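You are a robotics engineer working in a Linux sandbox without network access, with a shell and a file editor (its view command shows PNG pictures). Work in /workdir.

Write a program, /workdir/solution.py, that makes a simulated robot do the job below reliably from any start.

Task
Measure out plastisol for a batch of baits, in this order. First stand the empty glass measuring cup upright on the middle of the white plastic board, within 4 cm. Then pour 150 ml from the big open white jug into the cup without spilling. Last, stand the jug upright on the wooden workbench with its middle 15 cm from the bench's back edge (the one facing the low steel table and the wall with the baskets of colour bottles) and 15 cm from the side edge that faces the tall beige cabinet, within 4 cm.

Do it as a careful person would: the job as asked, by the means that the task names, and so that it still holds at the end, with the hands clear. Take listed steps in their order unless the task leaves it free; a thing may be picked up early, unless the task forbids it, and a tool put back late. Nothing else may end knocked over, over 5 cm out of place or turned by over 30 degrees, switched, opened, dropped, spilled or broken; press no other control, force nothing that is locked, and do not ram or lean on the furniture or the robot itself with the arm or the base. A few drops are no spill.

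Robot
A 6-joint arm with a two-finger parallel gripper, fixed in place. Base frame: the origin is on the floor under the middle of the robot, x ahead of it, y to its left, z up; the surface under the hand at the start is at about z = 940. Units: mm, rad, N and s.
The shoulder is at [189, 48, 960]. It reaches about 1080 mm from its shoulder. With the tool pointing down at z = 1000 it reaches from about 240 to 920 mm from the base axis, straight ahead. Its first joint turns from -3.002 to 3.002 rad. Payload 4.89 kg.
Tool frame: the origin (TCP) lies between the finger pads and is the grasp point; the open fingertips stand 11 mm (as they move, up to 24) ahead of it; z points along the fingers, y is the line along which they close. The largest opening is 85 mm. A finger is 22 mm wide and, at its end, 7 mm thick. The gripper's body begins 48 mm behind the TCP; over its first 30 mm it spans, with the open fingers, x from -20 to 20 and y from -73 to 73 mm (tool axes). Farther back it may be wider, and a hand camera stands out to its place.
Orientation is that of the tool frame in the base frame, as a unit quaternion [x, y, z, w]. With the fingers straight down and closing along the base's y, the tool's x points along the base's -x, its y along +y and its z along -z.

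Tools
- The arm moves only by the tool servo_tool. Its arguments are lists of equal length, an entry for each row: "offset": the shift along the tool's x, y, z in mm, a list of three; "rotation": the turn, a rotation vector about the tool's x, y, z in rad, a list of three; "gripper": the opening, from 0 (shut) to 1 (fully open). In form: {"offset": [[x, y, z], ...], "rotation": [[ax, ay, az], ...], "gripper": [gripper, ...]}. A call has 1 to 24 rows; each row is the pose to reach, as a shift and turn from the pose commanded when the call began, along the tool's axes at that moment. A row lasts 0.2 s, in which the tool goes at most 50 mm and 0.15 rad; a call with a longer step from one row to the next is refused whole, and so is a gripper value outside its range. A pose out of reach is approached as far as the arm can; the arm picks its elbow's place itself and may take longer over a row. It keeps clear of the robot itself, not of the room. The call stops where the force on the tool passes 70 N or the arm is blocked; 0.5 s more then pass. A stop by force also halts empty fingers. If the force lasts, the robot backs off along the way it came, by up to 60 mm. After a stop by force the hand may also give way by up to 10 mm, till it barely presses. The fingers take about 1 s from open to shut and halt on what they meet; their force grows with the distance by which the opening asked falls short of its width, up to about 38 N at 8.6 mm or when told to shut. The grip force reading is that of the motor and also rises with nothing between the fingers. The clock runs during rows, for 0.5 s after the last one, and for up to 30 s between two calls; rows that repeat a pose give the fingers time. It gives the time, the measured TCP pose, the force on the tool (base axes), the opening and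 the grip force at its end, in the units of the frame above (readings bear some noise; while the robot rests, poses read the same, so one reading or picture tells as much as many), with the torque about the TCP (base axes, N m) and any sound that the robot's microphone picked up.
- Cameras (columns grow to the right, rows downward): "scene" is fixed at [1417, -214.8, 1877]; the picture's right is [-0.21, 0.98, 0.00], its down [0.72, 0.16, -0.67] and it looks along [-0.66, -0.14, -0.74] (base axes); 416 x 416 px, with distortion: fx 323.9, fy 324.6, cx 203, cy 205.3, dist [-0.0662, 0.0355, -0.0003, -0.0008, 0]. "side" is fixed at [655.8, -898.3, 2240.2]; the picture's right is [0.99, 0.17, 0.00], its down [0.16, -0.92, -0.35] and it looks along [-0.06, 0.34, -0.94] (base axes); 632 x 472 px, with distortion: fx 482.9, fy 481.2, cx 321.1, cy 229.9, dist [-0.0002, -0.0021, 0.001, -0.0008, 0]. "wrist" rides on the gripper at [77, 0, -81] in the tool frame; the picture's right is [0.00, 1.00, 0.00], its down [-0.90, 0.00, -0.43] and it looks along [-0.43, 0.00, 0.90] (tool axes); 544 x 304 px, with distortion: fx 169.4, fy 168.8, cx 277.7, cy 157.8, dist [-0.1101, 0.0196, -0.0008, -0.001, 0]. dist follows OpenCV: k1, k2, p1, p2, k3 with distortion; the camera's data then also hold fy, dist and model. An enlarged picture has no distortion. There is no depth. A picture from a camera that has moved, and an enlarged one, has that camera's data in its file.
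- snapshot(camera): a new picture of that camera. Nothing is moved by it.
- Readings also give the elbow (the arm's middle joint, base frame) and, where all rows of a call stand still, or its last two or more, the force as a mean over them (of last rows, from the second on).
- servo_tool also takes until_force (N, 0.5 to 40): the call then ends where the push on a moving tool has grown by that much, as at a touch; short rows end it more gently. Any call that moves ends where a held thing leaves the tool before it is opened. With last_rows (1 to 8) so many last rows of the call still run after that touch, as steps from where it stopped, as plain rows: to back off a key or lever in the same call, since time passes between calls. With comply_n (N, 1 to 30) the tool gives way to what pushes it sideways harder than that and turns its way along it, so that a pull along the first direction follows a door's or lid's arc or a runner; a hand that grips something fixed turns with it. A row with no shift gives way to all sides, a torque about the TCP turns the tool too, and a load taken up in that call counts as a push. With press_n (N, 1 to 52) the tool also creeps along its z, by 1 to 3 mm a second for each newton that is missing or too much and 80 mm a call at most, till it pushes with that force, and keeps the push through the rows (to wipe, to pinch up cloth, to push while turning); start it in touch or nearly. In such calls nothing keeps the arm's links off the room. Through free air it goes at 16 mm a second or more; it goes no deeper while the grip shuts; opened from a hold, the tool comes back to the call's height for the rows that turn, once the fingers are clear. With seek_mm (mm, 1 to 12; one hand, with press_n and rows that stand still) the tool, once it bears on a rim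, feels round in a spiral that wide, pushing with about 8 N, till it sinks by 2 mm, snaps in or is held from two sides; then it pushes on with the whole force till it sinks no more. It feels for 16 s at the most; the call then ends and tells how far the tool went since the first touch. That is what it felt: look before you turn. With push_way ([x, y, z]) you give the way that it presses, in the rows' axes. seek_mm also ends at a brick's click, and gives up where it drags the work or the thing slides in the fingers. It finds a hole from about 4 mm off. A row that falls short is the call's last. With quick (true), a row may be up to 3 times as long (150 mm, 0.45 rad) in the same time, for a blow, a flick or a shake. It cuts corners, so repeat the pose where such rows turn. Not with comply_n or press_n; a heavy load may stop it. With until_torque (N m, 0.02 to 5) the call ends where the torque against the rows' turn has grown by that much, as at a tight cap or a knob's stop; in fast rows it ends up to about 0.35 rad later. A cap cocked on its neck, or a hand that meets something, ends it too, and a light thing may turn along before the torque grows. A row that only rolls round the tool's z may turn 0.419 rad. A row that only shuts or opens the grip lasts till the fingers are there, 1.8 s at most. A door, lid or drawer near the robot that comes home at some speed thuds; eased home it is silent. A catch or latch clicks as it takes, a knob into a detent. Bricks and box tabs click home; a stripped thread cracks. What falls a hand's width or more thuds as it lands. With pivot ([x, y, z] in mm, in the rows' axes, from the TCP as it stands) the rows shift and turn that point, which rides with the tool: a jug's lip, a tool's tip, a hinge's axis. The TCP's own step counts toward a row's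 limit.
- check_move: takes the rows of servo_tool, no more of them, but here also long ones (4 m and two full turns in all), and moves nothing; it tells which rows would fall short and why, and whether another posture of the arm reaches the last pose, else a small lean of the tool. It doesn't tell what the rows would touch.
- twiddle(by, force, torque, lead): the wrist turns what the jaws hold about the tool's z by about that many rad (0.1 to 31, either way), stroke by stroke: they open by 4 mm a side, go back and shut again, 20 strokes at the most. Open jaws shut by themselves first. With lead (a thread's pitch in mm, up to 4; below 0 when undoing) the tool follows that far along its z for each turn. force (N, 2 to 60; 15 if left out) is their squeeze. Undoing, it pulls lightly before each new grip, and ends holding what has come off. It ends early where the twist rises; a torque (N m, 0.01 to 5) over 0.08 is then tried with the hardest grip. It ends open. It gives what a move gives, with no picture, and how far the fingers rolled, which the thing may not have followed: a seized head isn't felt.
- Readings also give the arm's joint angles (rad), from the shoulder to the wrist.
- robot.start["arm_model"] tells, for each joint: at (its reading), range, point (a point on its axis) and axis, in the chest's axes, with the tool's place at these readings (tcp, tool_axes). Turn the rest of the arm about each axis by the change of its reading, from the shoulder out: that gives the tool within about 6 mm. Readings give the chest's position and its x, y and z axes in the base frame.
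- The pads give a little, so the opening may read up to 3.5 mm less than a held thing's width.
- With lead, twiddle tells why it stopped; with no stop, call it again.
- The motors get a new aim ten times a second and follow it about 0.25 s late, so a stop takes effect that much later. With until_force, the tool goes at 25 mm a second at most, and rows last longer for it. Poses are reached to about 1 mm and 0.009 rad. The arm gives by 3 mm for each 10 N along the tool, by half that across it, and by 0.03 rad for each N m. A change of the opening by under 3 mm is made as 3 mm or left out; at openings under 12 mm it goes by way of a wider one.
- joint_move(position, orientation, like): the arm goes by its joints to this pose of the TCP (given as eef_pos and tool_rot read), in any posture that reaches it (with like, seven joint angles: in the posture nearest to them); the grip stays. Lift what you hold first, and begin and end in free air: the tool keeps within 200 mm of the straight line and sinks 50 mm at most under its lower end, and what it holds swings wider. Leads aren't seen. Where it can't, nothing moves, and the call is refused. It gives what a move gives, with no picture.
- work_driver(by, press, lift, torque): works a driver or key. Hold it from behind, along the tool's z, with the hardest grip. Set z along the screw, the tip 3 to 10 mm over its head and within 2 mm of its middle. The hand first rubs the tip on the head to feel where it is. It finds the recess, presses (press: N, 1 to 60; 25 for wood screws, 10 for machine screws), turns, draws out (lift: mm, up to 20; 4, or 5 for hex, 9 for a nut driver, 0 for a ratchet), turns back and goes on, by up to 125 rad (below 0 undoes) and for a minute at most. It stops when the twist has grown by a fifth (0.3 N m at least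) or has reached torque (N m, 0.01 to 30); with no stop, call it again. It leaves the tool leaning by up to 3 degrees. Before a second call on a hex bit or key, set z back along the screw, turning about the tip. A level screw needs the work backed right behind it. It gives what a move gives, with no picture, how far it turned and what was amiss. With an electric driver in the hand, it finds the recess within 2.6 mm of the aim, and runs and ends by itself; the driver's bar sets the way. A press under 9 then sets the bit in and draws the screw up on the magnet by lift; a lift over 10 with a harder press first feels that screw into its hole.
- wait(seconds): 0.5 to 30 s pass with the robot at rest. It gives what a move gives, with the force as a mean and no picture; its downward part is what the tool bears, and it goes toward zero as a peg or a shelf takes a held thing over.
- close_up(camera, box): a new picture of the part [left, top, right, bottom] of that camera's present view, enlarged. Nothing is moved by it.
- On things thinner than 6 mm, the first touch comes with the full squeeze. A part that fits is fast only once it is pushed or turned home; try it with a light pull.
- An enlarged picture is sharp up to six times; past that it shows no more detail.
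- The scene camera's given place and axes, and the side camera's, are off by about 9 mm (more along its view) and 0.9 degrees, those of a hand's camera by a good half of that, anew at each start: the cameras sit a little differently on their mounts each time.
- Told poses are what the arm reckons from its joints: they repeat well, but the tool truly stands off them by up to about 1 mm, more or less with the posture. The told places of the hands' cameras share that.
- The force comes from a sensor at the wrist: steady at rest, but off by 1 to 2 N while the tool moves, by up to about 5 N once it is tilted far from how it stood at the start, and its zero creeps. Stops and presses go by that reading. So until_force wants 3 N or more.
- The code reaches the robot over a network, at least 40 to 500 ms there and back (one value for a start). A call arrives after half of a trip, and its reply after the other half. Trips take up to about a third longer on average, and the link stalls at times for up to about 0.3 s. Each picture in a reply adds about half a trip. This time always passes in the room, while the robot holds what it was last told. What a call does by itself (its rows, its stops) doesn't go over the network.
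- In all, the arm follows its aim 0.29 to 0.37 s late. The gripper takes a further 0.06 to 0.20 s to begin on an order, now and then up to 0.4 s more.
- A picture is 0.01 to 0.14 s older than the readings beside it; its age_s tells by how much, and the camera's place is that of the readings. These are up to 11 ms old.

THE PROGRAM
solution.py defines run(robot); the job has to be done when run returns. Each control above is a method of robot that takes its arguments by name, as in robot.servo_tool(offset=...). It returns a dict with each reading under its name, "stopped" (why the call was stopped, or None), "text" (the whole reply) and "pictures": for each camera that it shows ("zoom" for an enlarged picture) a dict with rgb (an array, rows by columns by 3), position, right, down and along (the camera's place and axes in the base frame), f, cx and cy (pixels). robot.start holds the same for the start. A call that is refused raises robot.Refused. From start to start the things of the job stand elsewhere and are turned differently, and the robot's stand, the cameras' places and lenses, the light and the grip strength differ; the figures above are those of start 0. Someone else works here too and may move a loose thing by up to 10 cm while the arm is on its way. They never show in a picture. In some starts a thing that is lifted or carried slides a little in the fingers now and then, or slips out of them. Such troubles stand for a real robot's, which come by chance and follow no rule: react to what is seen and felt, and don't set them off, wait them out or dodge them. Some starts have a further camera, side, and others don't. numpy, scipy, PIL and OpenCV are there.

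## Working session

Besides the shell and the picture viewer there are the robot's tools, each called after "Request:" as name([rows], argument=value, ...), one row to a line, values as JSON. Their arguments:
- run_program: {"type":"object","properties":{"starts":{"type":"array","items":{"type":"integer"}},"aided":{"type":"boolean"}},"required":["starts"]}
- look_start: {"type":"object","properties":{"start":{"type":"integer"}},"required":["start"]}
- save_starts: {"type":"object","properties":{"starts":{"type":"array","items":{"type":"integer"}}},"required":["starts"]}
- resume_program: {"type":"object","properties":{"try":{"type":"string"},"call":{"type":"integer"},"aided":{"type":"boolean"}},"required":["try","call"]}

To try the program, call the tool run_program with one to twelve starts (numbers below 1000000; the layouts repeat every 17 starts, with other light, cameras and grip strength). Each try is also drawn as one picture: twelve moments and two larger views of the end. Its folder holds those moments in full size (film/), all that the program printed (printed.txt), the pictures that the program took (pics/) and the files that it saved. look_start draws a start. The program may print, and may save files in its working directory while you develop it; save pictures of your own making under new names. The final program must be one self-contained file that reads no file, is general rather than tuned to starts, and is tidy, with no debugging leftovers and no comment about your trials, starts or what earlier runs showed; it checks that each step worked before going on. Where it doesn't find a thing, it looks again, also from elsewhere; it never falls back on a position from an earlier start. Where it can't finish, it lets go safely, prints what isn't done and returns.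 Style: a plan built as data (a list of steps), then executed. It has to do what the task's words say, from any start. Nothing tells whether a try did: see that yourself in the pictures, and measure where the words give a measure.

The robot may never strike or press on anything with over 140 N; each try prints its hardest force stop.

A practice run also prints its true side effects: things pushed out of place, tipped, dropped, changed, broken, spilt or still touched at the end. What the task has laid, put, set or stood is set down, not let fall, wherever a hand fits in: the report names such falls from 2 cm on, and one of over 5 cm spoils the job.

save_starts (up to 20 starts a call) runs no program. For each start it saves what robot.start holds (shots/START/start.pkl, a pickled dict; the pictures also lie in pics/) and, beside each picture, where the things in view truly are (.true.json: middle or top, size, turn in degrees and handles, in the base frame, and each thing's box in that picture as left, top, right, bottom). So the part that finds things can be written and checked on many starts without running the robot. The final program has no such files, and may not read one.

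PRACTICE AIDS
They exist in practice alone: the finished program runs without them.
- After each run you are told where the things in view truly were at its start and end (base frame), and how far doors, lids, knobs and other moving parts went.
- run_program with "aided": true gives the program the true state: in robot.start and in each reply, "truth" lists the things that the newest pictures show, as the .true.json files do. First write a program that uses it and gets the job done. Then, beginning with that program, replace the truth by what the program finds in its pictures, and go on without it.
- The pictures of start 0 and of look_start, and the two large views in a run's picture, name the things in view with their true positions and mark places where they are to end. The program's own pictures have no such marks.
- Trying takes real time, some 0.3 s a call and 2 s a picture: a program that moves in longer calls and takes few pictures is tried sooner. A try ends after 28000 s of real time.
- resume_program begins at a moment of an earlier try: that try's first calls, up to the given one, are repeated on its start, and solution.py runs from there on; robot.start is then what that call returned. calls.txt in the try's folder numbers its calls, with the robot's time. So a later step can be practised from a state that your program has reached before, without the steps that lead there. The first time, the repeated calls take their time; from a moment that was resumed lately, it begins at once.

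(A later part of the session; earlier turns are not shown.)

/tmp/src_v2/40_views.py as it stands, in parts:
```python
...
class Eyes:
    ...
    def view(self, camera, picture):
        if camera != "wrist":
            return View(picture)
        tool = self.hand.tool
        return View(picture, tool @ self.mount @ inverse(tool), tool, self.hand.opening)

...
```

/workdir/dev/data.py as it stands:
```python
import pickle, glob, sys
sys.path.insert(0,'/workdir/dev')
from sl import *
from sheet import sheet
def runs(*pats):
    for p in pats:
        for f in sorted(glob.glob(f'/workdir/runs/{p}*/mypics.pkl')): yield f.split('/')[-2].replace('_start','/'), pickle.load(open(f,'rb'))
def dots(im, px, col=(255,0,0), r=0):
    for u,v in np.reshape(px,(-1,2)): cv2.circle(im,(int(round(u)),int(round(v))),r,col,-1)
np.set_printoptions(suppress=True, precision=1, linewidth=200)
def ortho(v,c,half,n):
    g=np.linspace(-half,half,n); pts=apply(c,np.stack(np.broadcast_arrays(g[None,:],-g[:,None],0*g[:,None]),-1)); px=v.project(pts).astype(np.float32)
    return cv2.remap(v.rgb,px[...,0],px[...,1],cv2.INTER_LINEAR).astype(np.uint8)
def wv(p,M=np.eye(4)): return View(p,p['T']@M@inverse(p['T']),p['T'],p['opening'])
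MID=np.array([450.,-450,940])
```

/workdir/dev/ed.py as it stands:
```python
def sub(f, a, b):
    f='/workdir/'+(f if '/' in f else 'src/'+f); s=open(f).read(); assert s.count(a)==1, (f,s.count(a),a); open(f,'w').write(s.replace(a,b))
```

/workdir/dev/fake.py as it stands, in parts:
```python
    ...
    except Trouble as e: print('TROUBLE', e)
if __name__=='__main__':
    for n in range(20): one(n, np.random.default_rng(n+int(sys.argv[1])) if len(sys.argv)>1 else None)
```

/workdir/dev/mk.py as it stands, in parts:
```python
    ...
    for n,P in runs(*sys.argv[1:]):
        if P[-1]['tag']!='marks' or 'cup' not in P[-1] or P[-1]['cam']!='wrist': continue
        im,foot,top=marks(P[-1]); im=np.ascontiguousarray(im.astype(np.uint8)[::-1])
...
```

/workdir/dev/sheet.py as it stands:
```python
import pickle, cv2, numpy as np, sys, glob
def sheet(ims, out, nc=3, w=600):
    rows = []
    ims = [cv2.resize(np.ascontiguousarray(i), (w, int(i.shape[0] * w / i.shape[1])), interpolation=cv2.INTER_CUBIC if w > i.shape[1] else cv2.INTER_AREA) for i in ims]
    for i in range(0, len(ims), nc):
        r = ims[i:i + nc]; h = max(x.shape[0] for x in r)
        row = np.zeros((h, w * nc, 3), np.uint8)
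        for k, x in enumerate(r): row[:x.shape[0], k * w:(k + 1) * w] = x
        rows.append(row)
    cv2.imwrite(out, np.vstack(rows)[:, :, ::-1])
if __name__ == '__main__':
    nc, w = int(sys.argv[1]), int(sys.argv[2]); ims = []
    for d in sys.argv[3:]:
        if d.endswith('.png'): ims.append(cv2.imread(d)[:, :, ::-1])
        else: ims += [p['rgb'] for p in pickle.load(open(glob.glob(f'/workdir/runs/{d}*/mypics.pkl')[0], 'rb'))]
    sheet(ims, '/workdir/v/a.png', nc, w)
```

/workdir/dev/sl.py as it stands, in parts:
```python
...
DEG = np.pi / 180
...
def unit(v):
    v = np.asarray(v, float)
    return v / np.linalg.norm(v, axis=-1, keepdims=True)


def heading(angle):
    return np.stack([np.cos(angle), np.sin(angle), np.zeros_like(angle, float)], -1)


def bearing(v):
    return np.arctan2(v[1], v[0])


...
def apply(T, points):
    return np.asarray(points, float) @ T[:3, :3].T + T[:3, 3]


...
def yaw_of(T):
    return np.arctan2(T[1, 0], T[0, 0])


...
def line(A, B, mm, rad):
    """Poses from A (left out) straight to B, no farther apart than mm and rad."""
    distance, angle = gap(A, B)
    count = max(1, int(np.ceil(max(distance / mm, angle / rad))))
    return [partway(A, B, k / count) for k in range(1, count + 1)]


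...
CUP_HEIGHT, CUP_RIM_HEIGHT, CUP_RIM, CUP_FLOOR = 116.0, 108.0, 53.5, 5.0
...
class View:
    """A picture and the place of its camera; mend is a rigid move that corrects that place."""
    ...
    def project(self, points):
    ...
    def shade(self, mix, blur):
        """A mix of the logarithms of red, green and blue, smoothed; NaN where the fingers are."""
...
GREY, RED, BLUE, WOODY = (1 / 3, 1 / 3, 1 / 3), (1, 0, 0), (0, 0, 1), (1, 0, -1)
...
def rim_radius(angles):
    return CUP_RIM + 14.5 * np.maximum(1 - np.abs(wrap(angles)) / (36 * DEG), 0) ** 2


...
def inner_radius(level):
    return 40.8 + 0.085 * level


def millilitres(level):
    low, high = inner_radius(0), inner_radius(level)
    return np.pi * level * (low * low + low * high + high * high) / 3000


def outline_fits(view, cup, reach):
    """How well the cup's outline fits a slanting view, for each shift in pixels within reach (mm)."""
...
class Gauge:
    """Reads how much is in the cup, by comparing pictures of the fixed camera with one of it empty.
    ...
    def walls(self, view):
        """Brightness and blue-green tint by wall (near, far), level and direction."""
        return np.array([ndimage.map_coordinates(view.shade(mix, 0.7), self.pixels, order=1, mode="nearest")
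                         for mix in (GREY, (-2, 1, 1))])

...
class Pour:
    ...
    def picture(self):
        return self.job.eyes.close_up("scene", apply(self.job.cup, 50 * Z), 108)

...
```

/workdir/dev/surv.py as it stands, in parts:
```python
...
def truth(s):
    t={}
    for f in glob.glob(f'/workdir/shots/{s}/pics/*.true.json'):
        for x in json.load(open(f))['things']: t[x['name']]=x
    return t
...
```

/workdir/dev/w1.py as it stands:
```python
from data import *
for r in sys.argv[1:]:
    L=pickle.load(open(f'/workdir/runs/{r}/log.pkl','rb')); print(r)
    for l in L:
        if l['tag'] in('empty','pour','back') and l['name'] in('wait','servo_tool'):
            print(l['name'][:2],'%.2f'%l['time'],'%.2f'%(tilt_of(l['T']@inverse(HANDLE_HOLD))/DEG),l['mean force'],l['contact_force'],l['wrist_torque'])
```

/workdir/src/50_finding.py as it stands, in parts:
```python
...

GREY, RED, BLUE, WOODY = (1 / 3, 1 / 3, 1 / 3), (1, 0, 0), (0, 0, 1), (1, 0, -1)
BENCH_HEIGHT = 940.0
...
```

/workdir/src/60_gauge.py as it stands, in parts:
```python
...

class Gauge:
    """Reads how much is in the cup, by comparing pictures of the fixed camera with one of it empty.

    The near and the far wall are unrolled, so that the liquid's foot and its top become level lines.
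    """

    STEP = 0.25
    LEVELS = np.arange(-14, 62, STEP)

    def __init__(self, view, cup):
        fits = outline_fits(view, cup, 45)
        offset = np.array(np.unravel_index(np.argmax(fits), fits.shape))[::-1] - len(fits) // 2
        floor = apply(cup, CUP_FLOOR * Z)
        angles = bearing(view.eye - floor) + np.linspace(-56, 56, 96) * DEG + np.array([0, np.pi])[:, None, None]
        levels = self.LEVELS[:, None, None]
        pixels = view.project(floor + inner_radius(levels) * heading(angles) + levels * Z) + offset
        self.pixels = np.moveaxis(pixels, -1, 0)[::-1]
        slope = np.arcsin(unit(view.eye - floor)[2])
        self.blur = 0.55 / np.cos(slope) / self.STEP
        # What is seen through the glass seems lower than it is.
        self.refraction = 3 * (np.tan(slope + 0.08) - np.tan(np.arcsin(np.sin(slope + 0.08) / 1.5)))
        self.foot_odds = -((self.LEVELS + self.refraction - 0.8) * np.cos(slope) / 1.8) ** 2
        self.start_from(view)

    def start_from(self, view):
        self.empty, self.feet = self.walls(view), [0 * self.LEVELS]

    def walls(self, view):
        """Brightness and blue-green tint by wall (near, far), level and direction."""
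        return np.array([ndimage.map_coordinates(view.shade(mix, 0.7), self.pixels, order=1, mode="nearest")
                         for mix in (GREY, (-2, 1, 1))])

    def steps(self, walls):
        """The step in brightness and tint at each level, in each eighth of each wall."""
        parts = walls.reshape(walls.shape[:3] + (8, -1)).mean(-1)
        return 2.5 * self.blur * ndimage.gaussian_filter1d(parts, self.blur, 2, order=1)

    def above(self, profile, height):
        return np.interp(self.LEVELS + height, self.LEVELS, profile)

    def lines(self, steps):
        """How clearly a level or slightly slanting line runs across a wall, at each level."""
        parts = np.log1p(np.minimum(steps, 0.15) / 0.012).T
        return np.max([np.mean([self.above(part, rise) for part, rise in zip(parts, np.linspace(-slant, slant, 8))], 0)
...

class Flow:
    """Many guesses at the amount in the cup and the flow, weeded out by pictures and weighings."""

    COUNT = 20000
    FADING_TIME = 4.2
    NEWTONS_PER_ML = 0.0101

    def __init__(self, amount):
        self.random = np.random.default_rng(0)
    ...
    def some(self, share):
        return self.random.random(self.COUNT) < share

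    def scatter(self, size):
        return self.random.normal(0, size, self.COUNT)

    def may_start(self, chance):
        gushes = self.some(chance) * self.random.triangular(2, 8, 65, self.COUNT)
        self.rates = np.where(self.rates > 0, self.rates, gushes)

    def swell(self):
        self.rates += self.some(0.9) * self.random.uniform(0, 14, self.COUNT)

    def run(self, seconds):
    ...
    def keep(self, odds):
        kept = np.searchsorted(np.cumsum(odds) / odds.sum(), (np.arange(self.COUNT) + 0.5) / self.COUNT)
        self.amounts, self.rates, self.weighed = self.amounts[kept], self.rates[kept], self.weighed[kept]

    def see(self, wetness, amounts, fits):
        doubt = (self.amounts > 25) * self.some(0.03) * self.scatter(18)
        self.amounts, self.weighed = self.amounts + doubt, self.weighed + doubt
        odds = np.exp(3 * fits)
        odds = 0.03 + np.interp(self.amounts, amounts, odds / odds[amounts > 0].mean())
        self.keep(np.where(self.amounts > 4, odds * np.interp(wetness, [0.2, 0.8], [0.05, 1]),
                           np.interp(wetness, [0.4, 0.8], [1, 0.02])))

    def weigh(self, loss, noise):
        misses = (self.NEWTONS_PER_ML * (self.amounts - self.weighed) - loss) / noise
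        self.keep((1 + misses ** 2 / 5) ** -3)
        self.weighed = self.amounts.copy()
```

View /workdir/v/a.png

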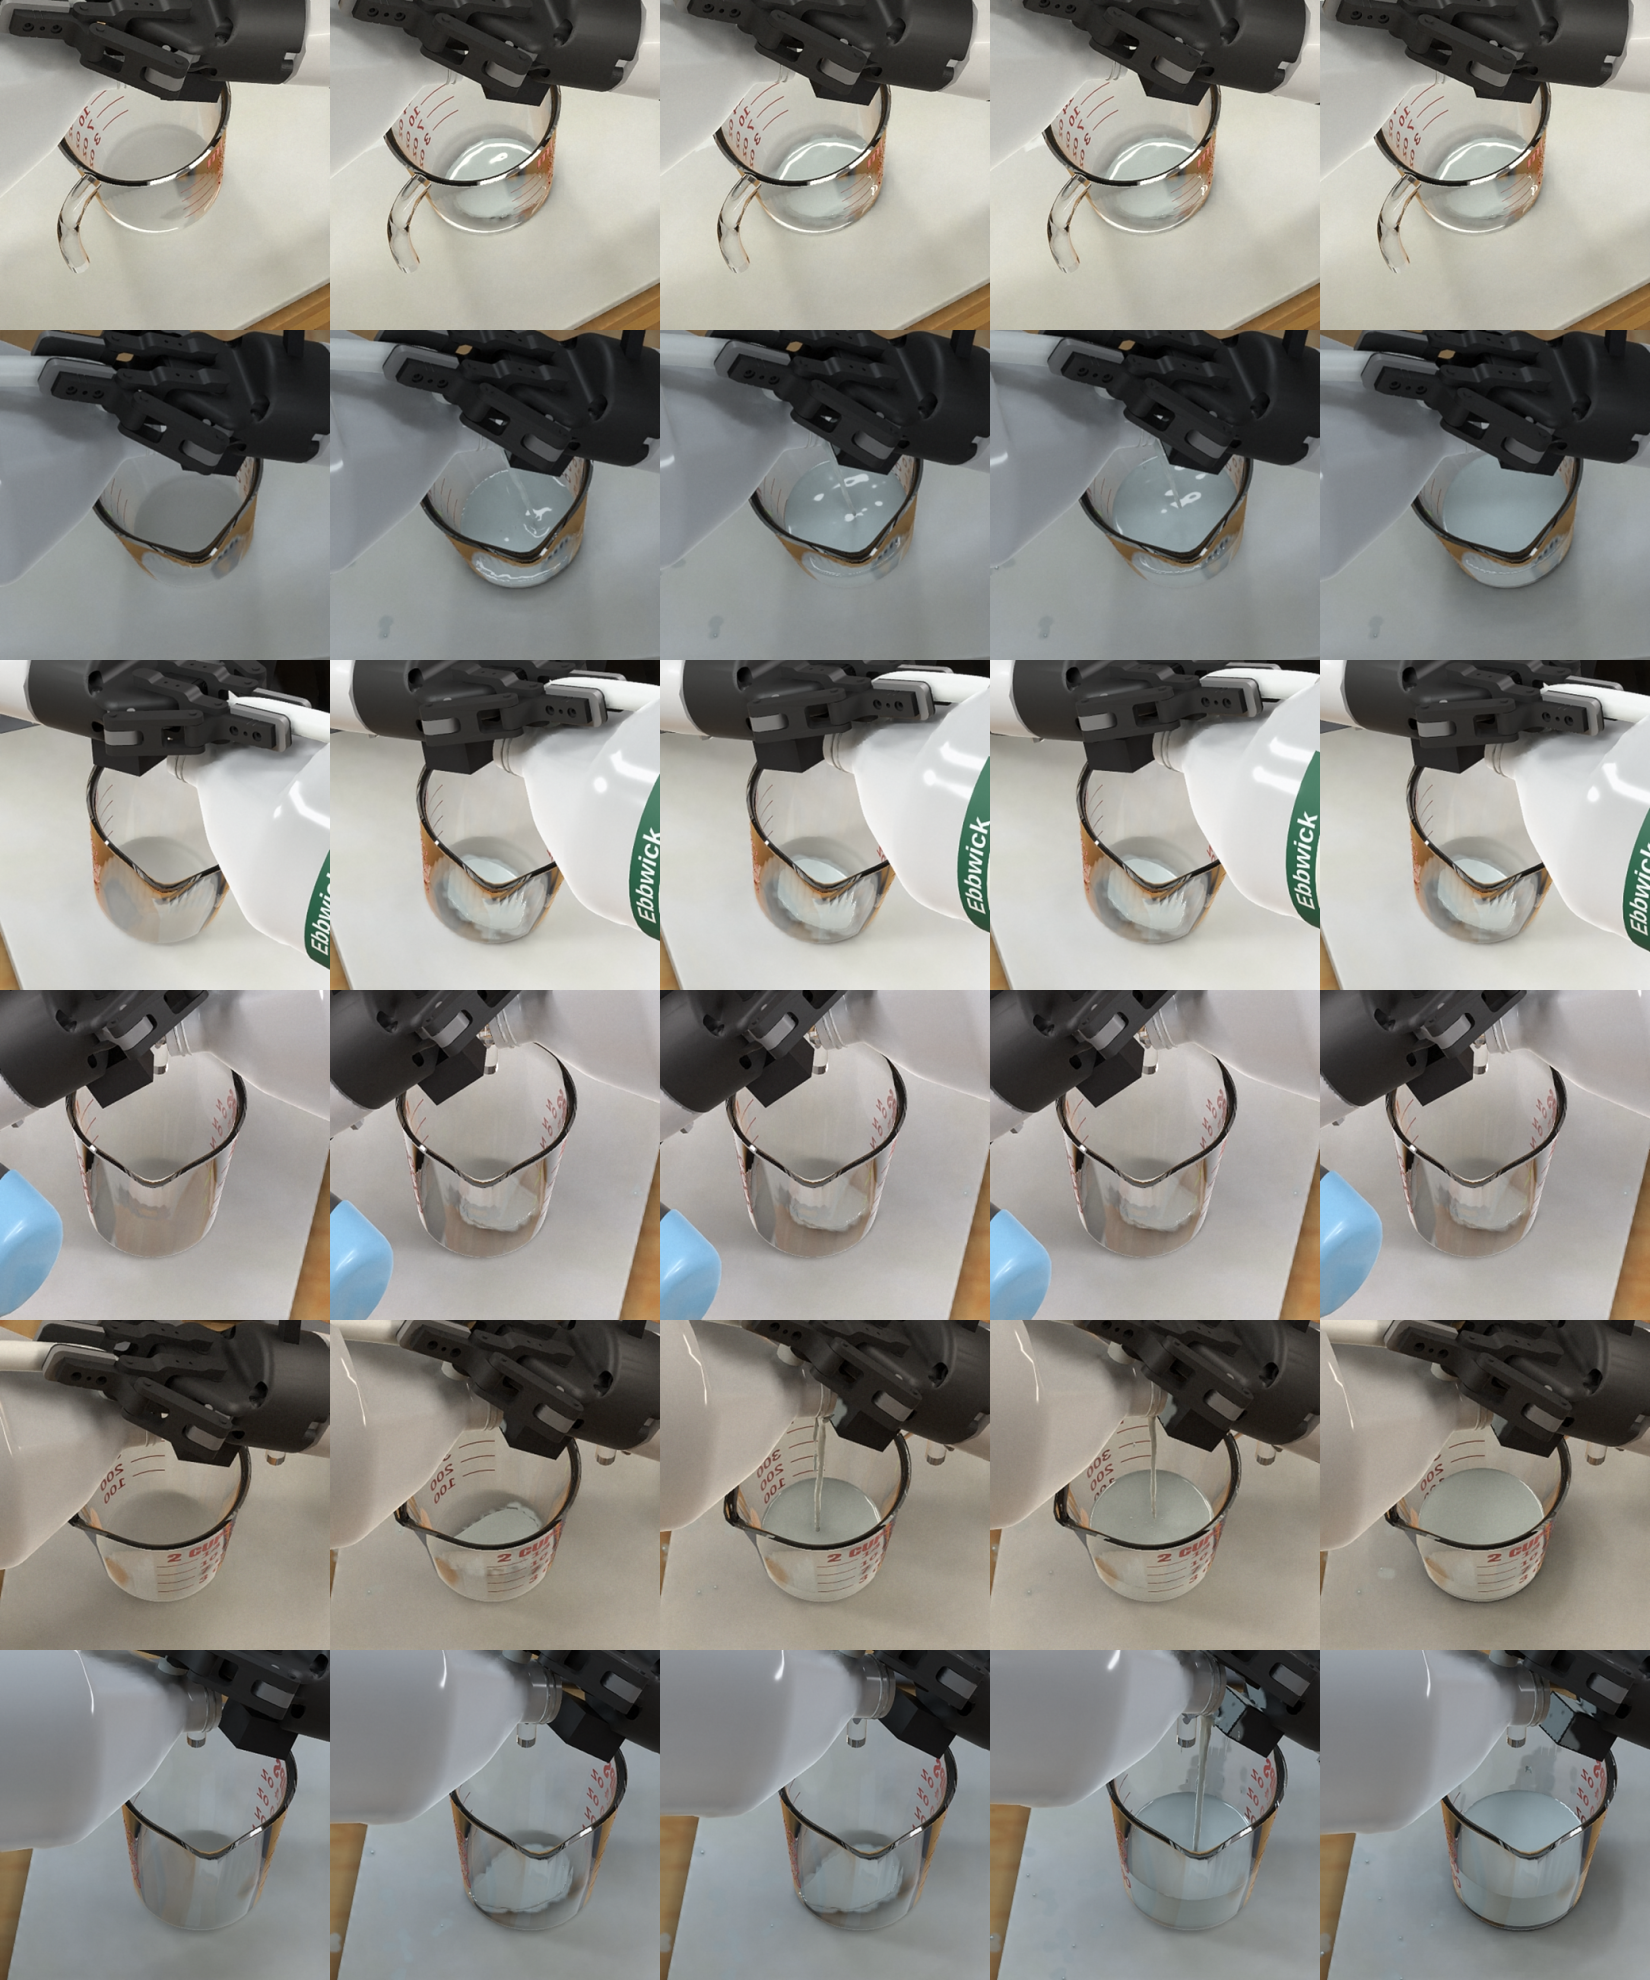

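```bash
cd /workdir/dev; sed -i "s/if P\[-1\]\['tag'\]!='marks'/if not P or P[-1]['tag']!='marks'/" mk.py; python mk.py 04 05
```

```text
052/122 257; 052/128 0; 052/133 119; 052/137 232; 052/140 0; 052/141 141; 052/153 38; 052/158 128; 052/170 36; 052/21 0; 052/42 161; 
```

View /workdir/v/a.png

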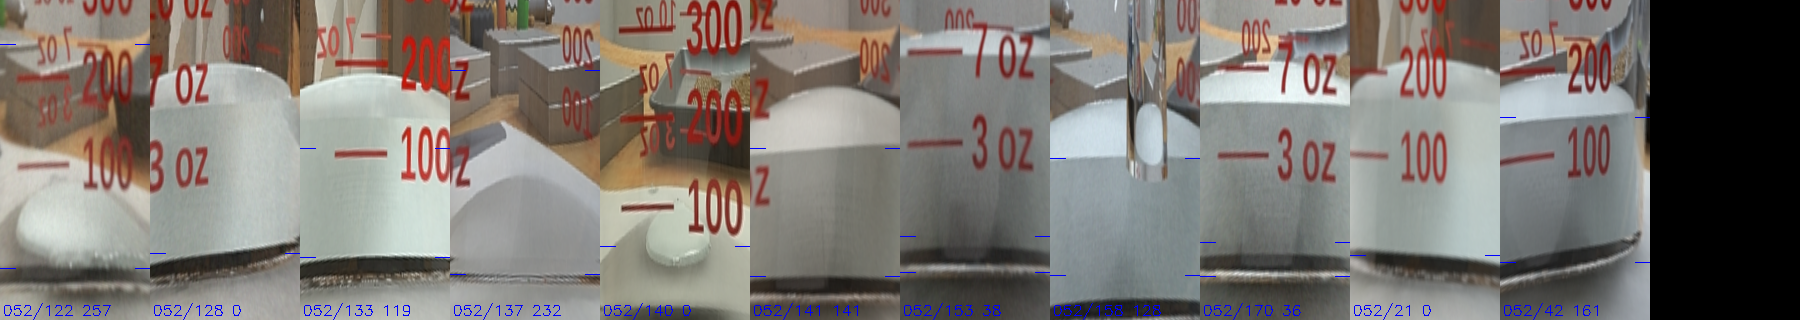

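```bash
cd /workdir/dev; cat > mk.py <<'E'
"""true amounts from the low wrist picture"""
from data import *
import os, json
def marks(p):
    v=View(p); cup=p['cup']; floor=apply(cup,CUP_FLOOR*Z); s=np.linspace(-1,1,150)
    a=bearing(v.eye-floor)+s*45*DEG
    def un(LV,off):
        l=(LV[:,None]+off)[...,None]; px=v.project(floor+inner_radius(l)*heading(a)+l*Z).astype(np.float32)
        return cv2.remap(v.rgb,px[...,0],px[...,1],cv2.INTER_LINEAR)
    LV=np.arange(-14,12,0.2); best=(-9,)
    for sl in np.arange(-4,4.1,.25):
      for cu in (-1.5,-1,-.5,0,.5):
        L=np.log(un(LV,sl*s+cu*s*s)+12).mean((1,2)); g=ndimage.gaussian_filter1d(L,1,order=1)*3+np.minimum.reduce([np.roll(L,-k) for k in range(3,22)])-np.mean([np.roll(L,k) for k in range(2,7)],0); g[-22:]=g[:7]=-9
        best=max(best,(g.max(),LV[g.argmax()],sl,cu))
    LV=np.arange(-6,44,0.2); off=best[1]+2.3+best[2]*s+best[3]*s*s*(1-LV[:,None]/56)
    im=un(LV,off); L=np.log(im+12); red=ndimage.maximum_filter(L[...,0]-L[...,1]>0.25,9)
    g=ndimage.gaussian_filter(L.mean(-1),(2,4),order=(1,0)); g[red]=0
    up=np.tanh(g/0.004).sum(1)/((~red).sum(1)+20)
    pk=[k for k in range(5,len(LV)-5) if LV[k]>12 and up[k]==up[k-5:k+6].max() and up[k]>0.5]
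    return im,LV,LV[pk[0]] if pk else 0
if __name__=='__main__':
    T=json.load(open('true.json')) if os.path.exists('true.json') else {}; ims=[]
    for n,P in runs(*sys.argv[1:]):
        if not P or P[-1]['tag']!='marks' or 'cup' not in P[-1] or P[-1]['cam']!='wrist': continue
        im,LV,top=marks(P[-1]); im=np.ascontiguousarray(im.astype(np.uint8)[::-1])
        for ml in (100,130,140,150,160,170,200):
            r=len(LV)-1-np.argmin(abs(millilitres(LV)-ml)); w=16 if ml%50==0 else 7; cv2.line(im,(0,r),(w,r),(0,0,255)); cv2.line(im,(150-w,r),(150,r),(0,0,255))
        T[n]=round(float(millilitres(top))); cv2.putText(im,'%s %d'%(n,T[n]),(2,205),0,.5,(0,0,255)); ims.append(im); print(n,T[n],end='; ')
    json.dump(T,open('true.json','w')); sheet(ims,'/workdir/v/m.png',12,150)
E
python mk.py 052
```

```text
052/122 215; 052/128 0; 052/133 168; 052/137 89; 052/140 216; 052/141 130; 052/153 85; 052/158 146; 052/170 83; 052/21 0; 052/42 134; 
```

View /workdir/v/m.png

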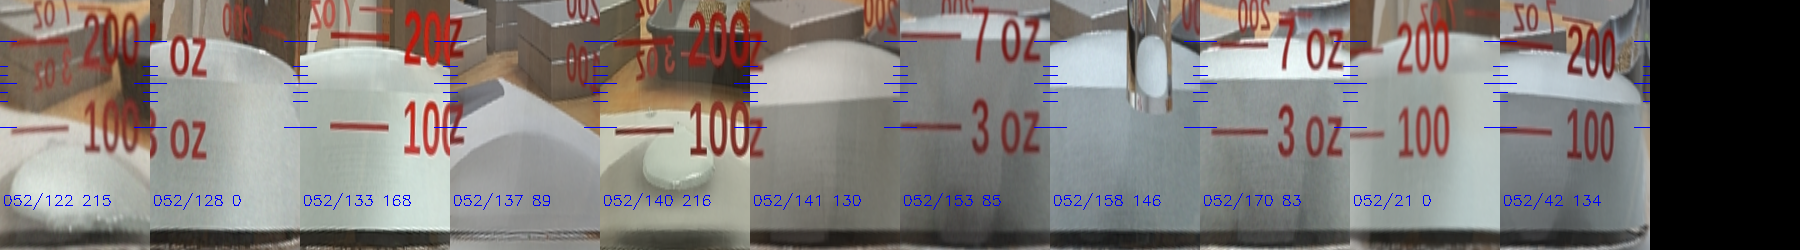

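```bash
cd /workdir/dev; ls -la ../src | tail -11; cat > true.json <<'E'
{"052/122": 6, "052/128": 156, "052/133": 140, "052/140": 3, "052/141": 130, "052/153": 201, "052/158": 146, "052/170": 157, "052/21": 162, "052/42": 137}
E
cat > w3.py <<'E'
from data import *
def frames(P):
    F=[p for p in P if p['tag'] in('empty','pour','back')]
    if not any('cup' in p for p in F): return None,None
    e=max(k for k,p in enumerate(F) if p['tag']=='empty' and (k==0 or F[k-1]['tag']!='empty')); F=F[e:]
    while F[1]['tag']=='empty': F=F[1:]
    return F,next(p['cup'] for p in F if 'cup' in p)
if __name__=='__main__':
  ims=[]
  for n,P in runs(*sys.argv[1:]):
    F,cup=frames(P)
    if not F: continue
    g=Gauge(View(F[0]),cup); b=next((k for k,p in enumerate(F) if p['tag']=='back'),len(F))
    d=g.walls(View(F[b-1]))-g.empty
    el=np.arcsin(unit(View(F[0]).eye-cup[:3,3])[2])/DEG
    im=np.hstack([np.clip(128+d[c,w,::-1]*s,0,255) for c,w,s in ((1,0,600),(1,1,600),(0,1,400))]).astype(np.uint8); im=cv2.cvtColor(cv2.resize(im,(156,228),interpolation=cv2.INTER_AREA),cv2.COLOR_GRAY2RGB)
    im[:,-2:]=(0,0,255); cv2.putText(im,'%s el%d'%(n,el),(2,222),0,.45,(255,0,0)); ims.append(im)
  print(len(ims)); sheet(ims,'/workdir/v/a.png',12,156)
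E
python w3.py 041 045 046 051 052
```

```text
drwxr-xr-x 9 agent agent  4096 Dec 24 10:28 ..
-rw-r--r-- 1 agent agent  2550 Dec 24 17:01 10_geometry.py
-rw-r--r-- 1 agent agent 10143 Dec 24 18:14 20_arm.py
-rw-r--r-- 1 agent agent  4381 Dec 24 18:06 30_hand.py
-rw-r--r-- 1 agent agent  4018 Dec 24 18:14 35_things.py
-rw-r--r-- 1 agent agent  3958 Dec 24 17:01 40_views.py
-rw-r--r-- 1 agent agent 10733 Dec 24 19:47 50_finding.py
-rw-r--r-- 1 agent agent  8053 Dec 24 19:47 60_gauge.py
-rw-r--r-- 1 agent agent 18341 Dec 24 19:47 70_job.py
-rw-r--r-- 1 agent agent  5108 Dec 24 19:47 80_pour.py
-rw-r--r-- 1 agent agent  3147 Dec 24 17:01 90_plan.py
34
```

View /workdir/v/a.png

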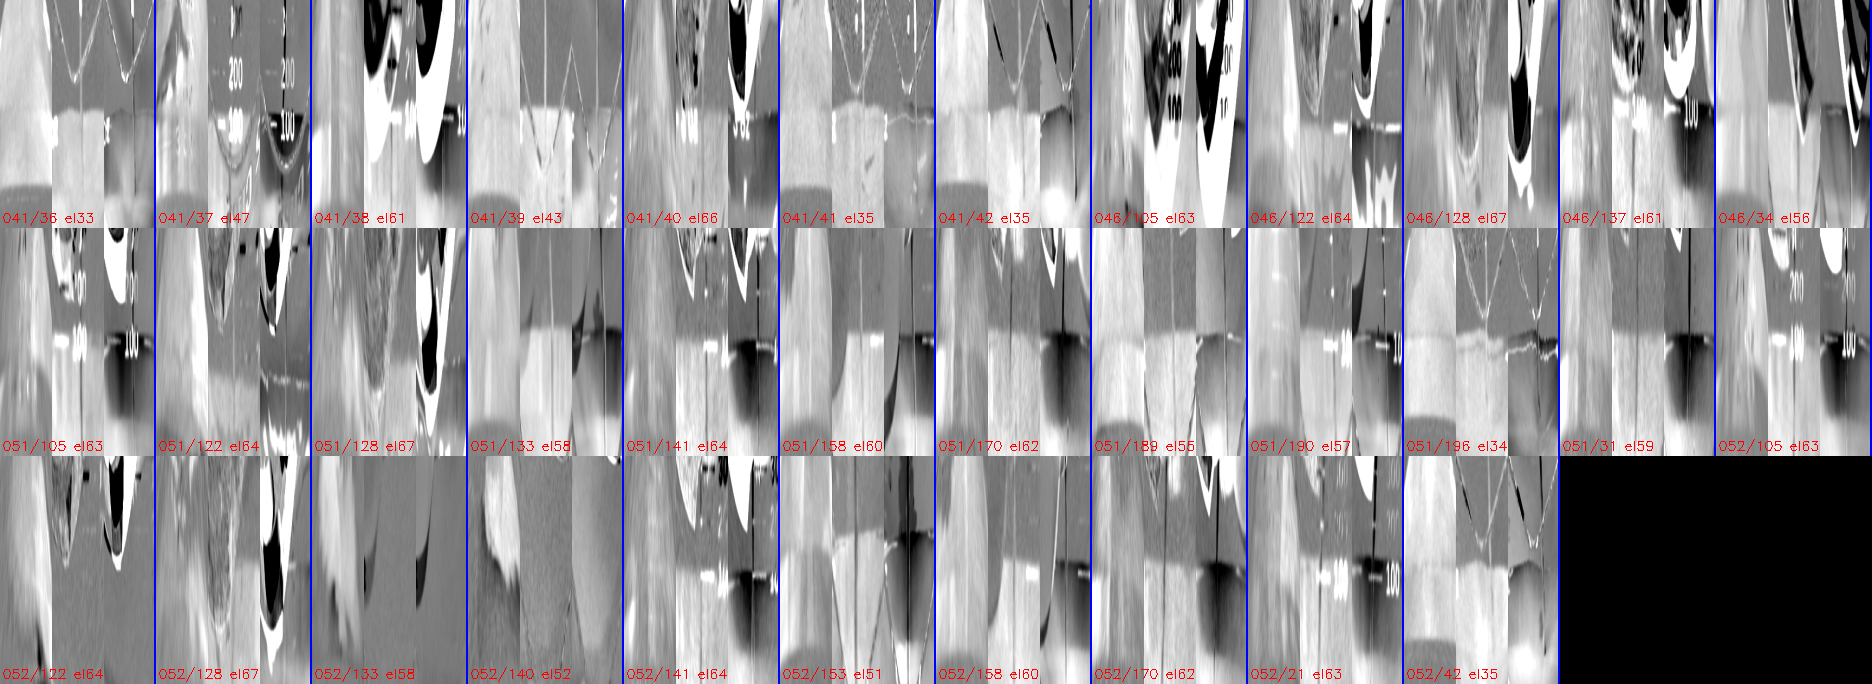

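```bash
cd /workdir/dev; cp -r ../src /tmp/src_v3; cat > ng.py <<'E'
from data import *
from w3 import frames
import json, warnings; warnings.simplefilter('ignore')
def curves_of(view,cup):
    foot=cup[:3,3]; front=bearing(view.eye-foot); angles=front+np.linspace(-110,110,80)*DEG; heights=np.linspace(10,95,22)[:,None]
    c=[(rim_radius(angles-yaw_of(cup))+side)[:,None]*heading(angles)+CUP_RIM_HEIGHT*Z for side in (2.3,-1.2)]
    c+=[(inner_radius(heights)+3.2)*heading(front+side*np.pi/2)+heights*Z for side in (-1,1)]
    return [foot+x for x in c+[42.5*heading(front+np.linspace(-75,75,40)*DEG)]]
class G2:
    STEP=0.25; LEVELS=np.arange(-8,52,STEP)
    def __init__(s,view,cup):
        fits=outline_fits(view,cup,45); s.offset=np.array(np.unravel_index(np.argmax(fits),fits.shape))[::-1]-len(fits)//2
        floor=apply(cup,CUP_FLOOR*Z); a=bearing(floor-view.eye)+np.linspace(-60,60,96)*DEG; l=s.LEVELS[:,None,None]
        s.pixels=np.moveaxis(view.project(floor+inner_radius(l)*heading(a)+l*Z)+s.offset,-1,0)[::-1]
        s.el=np.arcsin(unit(view.eye-floor)[2]); s.empty=s.wall(view)
    def wall(s,view): return np.array([ndimage.map_coordinates(view.shade(m,0.7),s.pixels,order=1,mode='nearest') for m in (GREY,(-2,1,1))])
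    def read(s,view):
        w=s.wall(view); free=np.minimum(w[0],s.empty[0])>np.percentile(s.empty[0],70)-0.6
        ch=np.ma.median(np.ma.masked_array(w[1]-s.empty[1],~free),1).filled(0); share=free.mean(1)
        c=max(0.07,np.max(ndimage.median_filter(ch*(share>.3),25)))
        sc=np.cumsum((np.clip(ch/c,0,1)-.5)*share)*s.STEP
        return s.LEVELS[np.argmax(sc)],c,sc
if __name__=='__main__':
  T=json.load(open('true.json'))
  for n,P in runs(*sys.argv[1:]):
    F,cup=frames(P)
    if not F: continue
    g=G2(View(F[0]),cup); R=[g.read(View(p)) for p in F[1:]]
    print(n,'el%.0f c%.2f'%(g.el/DEG,R[-1][1]),' '.join(('*' if p['tag']=='back' else '')+('%.0f'%millilitres(r[0]) if r[0]>-7 else '.') for r,p in list(zip(R,F[1:]))[-14:]),'| old %.0f true %s'%(F[-1]['est'][1],T.get(n)))
E
python ng.py 041 045 046 051 052
```

```text
041/36 el33 c0.16 . . . . . 36 67 82 102 120 126 132 135 *146 | old 149 true None
041/37 el47 c0.15 . . . . . 45 101 112 115 119 122 126 128 *139 | old 148 true None
041/38 el61 c0.25 21 30 43 56 67 96 133 136 138 138 139 141 142 *141 | old 147 true None
041/39 el43 c0.18 . . . . . . . 67 102 129 133 139 142 *145 | old 147 true None
041/40 el66 c0.12 . . . . . 20 37 52 68 108 126 130 133 *139 | old 146 true None
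041/41 el35 c0.14 21 30 38 52 60 84 99 119 133 138 141 143 146 *148 | old 149 true None
041/42 el35 c0.20 11 11 11 11 9 9 11 9 9 9 8 44 133 *152 | old 157 true None
046/105 el63 c0.14 60 86 88 112 106 118 116 116 116 *116 *115 *116 *116 *186 | old 142 true None
046/122 el64 c0.12 . . . . . -7 3 14 25 43 64 89 113 *115 | old 151 true None
046/128 el67 c0.13 . . . . -35 37 70 96 116 123 130 135 142 *145 | old 151 true None
046/137 el61 c0.20 . . . . . . . -28 78 112 132 149 160 *167 | old 156 true None
046/34 el57 c0.16 . . . . . 40 73 96 118 129 136 142 149 *152 | old 149 true None
051/105 el64 c0.17 . . . . . 37 52 71 89 103 128 143 145 *145 | old 149 true None
051/122 el64 c0.12 . . . . . -9 3 22 47 60 64 *71 *96 *113 | old 148 true None
051/128 el67 c0.13 . . . . . . . . 13 93 *125 *145 *171 *197 | old 141 true None
051/133 el58 c0.17 28 28 28 28 28 28 26 28 28 28 28 84 155 *167 | old 170 true None
051/141 el64 c0.17 . . . . . . . . 38 68 92 115 132 *135 | old 139 true None
051/158 el61 c0.17 . . . 37 45 57 80 88 116 132 136 142 146 *152 | old 148 true None
051/170 el62 c0.16 103 115 123 128 128 132 133 136 138 139 142 145 145 *143 | old 151 true None
051/189 el55 c0.17 . . . . . 43 67 80 91 109 122 143 146 *149 | old 151 true None
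051/190 el57 c0.15 . . . . . . 32 55 63 82 105 135 149 *151 | old 151 true None
051/196 el34 c0.17 . . . . . . 37 66 92 115 135 139 143 *148 | old 149 true None
051/31 el59 c0.17 . . . . . 37 63 85 106 130 133 136 141 *146 | old 148 true None
052/105 el64 c0.17 . . . . 9 38 53 77 91 120 139 145 146 *148 | old 146 true None
052/122 el64 c0.07 . . . . . . . . . . *. | old 153 true 6
052/128 el67 c0.13 . . 14 52 78 108 129 136 143 *149 | old 154 true 156
052/133 el58 c0.17 . . . . . . . . . . . *. *92 *148 | old 140 true 140
052/140 el52 c0.07 . . . . . . . . . . . . *. *. | old 140 true 3
052/141 el64 c0.16 . . . . . . 14 43 67 98 122 130 *135 | old 150 true 130
052/153 el52 c0.14 . . . . . . . . . . -23 128 201 *215 | old 200 true 201
052/158 el61 c0.17 . . 29 62 80 103 122 135 136 138 141 142 *148 | old 149 true 146
052/170 el62 c0.16 . . 8 28 47 67 80 103 115 132 135 138 141 *143 | old 150 true 157
052/21 el64 c0.17 . . -1 20 41 62 84 99 125 152 *157 | old 154 true 162
052/42 el35 c0.19 . . -3 30 47 68 95 112 130 136 *146 | old 150 true 137
```

```bash
cd /workdir; cat > /tmp/e.py <<'E'
import re,sys
sys.path.insert(0,'/workdir/dev')
from ed import sub
f='/workdir/src/60_gauge.py'; s=open(f).read()
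a=s.index('class Gauge:'); b=s.index('class Flow:')
s=s[:a]+'''class Gauge:
    """Reads how high the liquid's blue-green tint has risen on the cup's far wall since a first picture."""

    STEP, PUDDLE = 0.25, 4.0
    LEVELS = np.arange(-8, 52, STEP)
    AMOUNTS = millilitres(LEVELS)

    def __init__(self, view, cup, amount):
        fits = outline_fits(view, cup, 45)
        offset = np.array(np.unravel_index(np.argmax(fits), fits.shape))[::-1] - len(fits) // 2
        floor, levels = apply(cup, CUP_FLOOR * Z), self.LEVELS[:, None, None]
        angles = bearing(floor - view.eye) + np.linspace(-60, 60, 96) * DEG
        pixels = view.project(floor + inner_radius(levels) * heading(angles) + levels * Z) + offset
        self.pixels = np.moveaxis(pixels, -1, 0)[::-1]
        self.grey, self.tint = self.wall(view)
        self.was_dry = (self.AMOUNTS > amount) | (amount < millilitres(self.PUDDLE))

    def wall(self, view):
        """Brightness and tint, by level and direction."""
        return [ndimage.map_coordinates(view.shade(mix, 0.7), self.pixels, order=1, mode="nearest")
                for mix in (GREY, TINT)]

    def read(self, view):
        """For each of AMOUNTS, how much worse than the best it fits the picture."""
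        grey, tint = self.wall(view)
        hidden = np.minimum(grey, self.grey) < np.percentile(self.grey, 70) - 0.6
        change = np.ma.median(np.ma.masked_array(tint - self.tint, hidden), 1).filled(0)
        seen = self.was_dry * (1 - hidden.mean(1))
        contrast = max(0.07, ndimage.median_filter(change * (seen > 0.3), 25).max())
        fits = self.STEP * np.cumsum(seen * (np.clip(change / contrast, 0, 1) - 0.5))
        # A puddle does not reach the wall.
        fits = np.where(self.LEVELS < self.PUDDLE, np.maximum.accumulate(fits), fits)
        return fits.max() - fits


'''+s[b:]
a=s.index('    def see(self'); b=s.index('    def weigh(self, loss')
s=s[:a]+'''    def see(self, misfits):
        doubt = self.some(0.03) * self.scatter(25)
        self.amounts, self.weighed = np.maximum([self.amounts + doubt, self.weighed + doubt], 0)
        self.keep(0.002 + np.exp(-4 * np.interp(self.amounts, Gauge.AMOUNTS, misfits)))

'''+s[b:]
s=s.replace('''        self.rates += self.some(0.9) * self.random.uniform(0, 14, self.COUNT)
''','''        self.rates += (self.rates > 0) * self.some(0.9) * self.random.uniform(0, 14, self.COUNT)
        self.may_start(0.1)
''')
open(f,'w').write(s)
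sub('/workdir/src/50_finding.py',"GREY, RED, BLUE, WOODY = (1 / 3, 1 / 3, 1 / 3), (1, 0, 0), (0, 0, 1), (1, 0, -1)","GREY, RED, BLUE, WOODY, TINT = (1 / 3, 1 / 3, 1 / 3), (1, 0, 0), (0, 0, 1), (1, 0, -1), (-2, 1, 1)")
E
cat dev/ed.py; python /tmp/e.py; for r in 051_start122 051_start128 052_start133 046_start105; do tail -c 420 runs/$r/printed.txt | head -c 330; echo; done; cd dev; python w1.py 051_start122 051_start128 | grep -v wa | cut -c1-18 | tr '\n' ' '
```

```text
def sub(f, a, b):
    f='/workdir/'+(f if '/' in f else 'src/'+f); s=open(f).read(); assert s.count(a)==1, (f,s.count(a),a); open(f,'w').write(s.replace(a,b))
06 4 29+9(g28/0.2) |107 57+14(g66/0.3) 85+10(g88/0.4) |108 112+12(g136/0.3) 131+8(g48/0.3) 140+7(g48/0.2) stop150 END 137+0(g68/0.1) stop142 END 137+0(g139/1.0) dip109 stop140 END 148+0(g152/1.0) dip110 (sag 1,-6 r87/2,14) (sag 1,-6 r89/3,14) [jug e[-2. -0.] 0 t265] [cup e[-3. -1.] -1 t268] Done: about 148 ml poured; the cup sta
0 |104 0 0 0 |105 0 0 0 |106 0 0 0 |107 16+29(g26/0.1) 107+34(g130/0.4) stop150 END 124+0(g122/0.2) stop133 END 139+0(g157/0.2) dip108 stop146 END 137+0(g132/0.0) dip109 stop148 END 141+0(g143/0.3) dip110 (sag 4,3 r90/4,15) (sag 4,0 r88/5,16) [jug e[-1. -2.] -1 t205] [cup e[ 0. -1.] 2 t209] Done: about 141 ml poured; the cup sta
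0 0 ~107 4 35+7(g115/0.2) |108 64+12(g115/0.3) |109 105+12(g115/0.4) 114+6(g115/0.3) |110 123+8(g116/0.2) |111 134+9(g115/0.2) 133+7(g115/0.2) 129+5(g115/0.2) |112 137+8(g116/0.1) stop151 END 129+0(g115/0.1) stop138 END 121+0(g24/0.1) dip114 stop130 END 140+0(g24/0.0) dip115 s0/2,15 s1/2,15 Done: about 140 ml poured; the cup sta
g91/0.3) stop99 END 95+0(g105/0.1) stop110 END 100+0(g105/0.1) dip114 stop113 END 99+0(g93/0.1) dip115 stop112 END 99+0(g101/0.1) dip116 stop114 END 142+0(g171/0.0) dip117 (sag 8,-6 r63/10,16) (sag 13,0 r82/15,19) j56 j65 m86 h93 [jug e[-3. -1.] -0 t204] b70 c88 c96 [cup e[-2. -3.] -1 t207] Done: about 142 ml poured; the cup sta
051_start122 se 185.60 99.93 No se 189.90 100.76 N se 195.10 102.34 N se 200.20 103.33 N se 205.40 104.05 N se 210.70 105.66 N se 215.90 106.49 N se 219.60 107.87 N se 224.10 108.85 N se 228.70 101.77 N se 233.60 102.90 N se 238.60 103.63 N se 243.20 93.15 No 051_start128 se 128.70 105.06 N se 133.80 106.60 N se 138.90 107.34 N se 143.90 108.71 N se 148.90 109.82 N se 153.90 110.67 N se 159.00 112.17 N se 162.60 104.45 N se 167.70 106.30 N se 172.50 107.13 N se 177.40 108.14 N se 182.30 93.27 No Traceback (most recent call last):
  File "/tmp/e.py", line 54, in <module>
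    sub('/workdir/src/50_finding.py',"GREY, RED, BLUE, WOODY = (1 / 3, 1 / 3, 1 / 3), (1, 0, 0), (0, 0, 1), (1, 0, -1)","GREY, RED, BLUE, WOODY, TINT = (1 / 3, 1 / 3, 1 / 3), (1, 0, 0), (0, 0, 1), (1, 0, -1), (-2, 1, 1)")
    ~~~^^^^^^^^^^^^^^^^^^^^^^^^^^^^^^^^^^^^^^^^^^^^^^^^^^^^^^^^^^^^^^^^^^^^^^^^^^^^^^^^^^^^^^^^^^^^^^^^^^^^^^^^^^^^^^^^^^^^^^^^^^^^^^^^^^^^^^^^^^^^^^^^^^^^^^^^^^^^^^^^^^^^^^^^^^^^^^^^^^^^^^^^^^^^^^^^^^^^^^^^^^^^^^^^^^^^^^
  File "/workdir/dev/ed.py", line 2, in sub
    f='/workdir/'+(f if '/' in f else 'src/'+f); s=open(f).read(); assert s.count(a)==1, (f,s.count(a),a); open(f,'w').write(s.replace(a,b))
                                                   ~~~~^^^
FileNotFoundError: [Errno 2] No such file or directory: '/workdir//workdir/src/50_finding.py'
```

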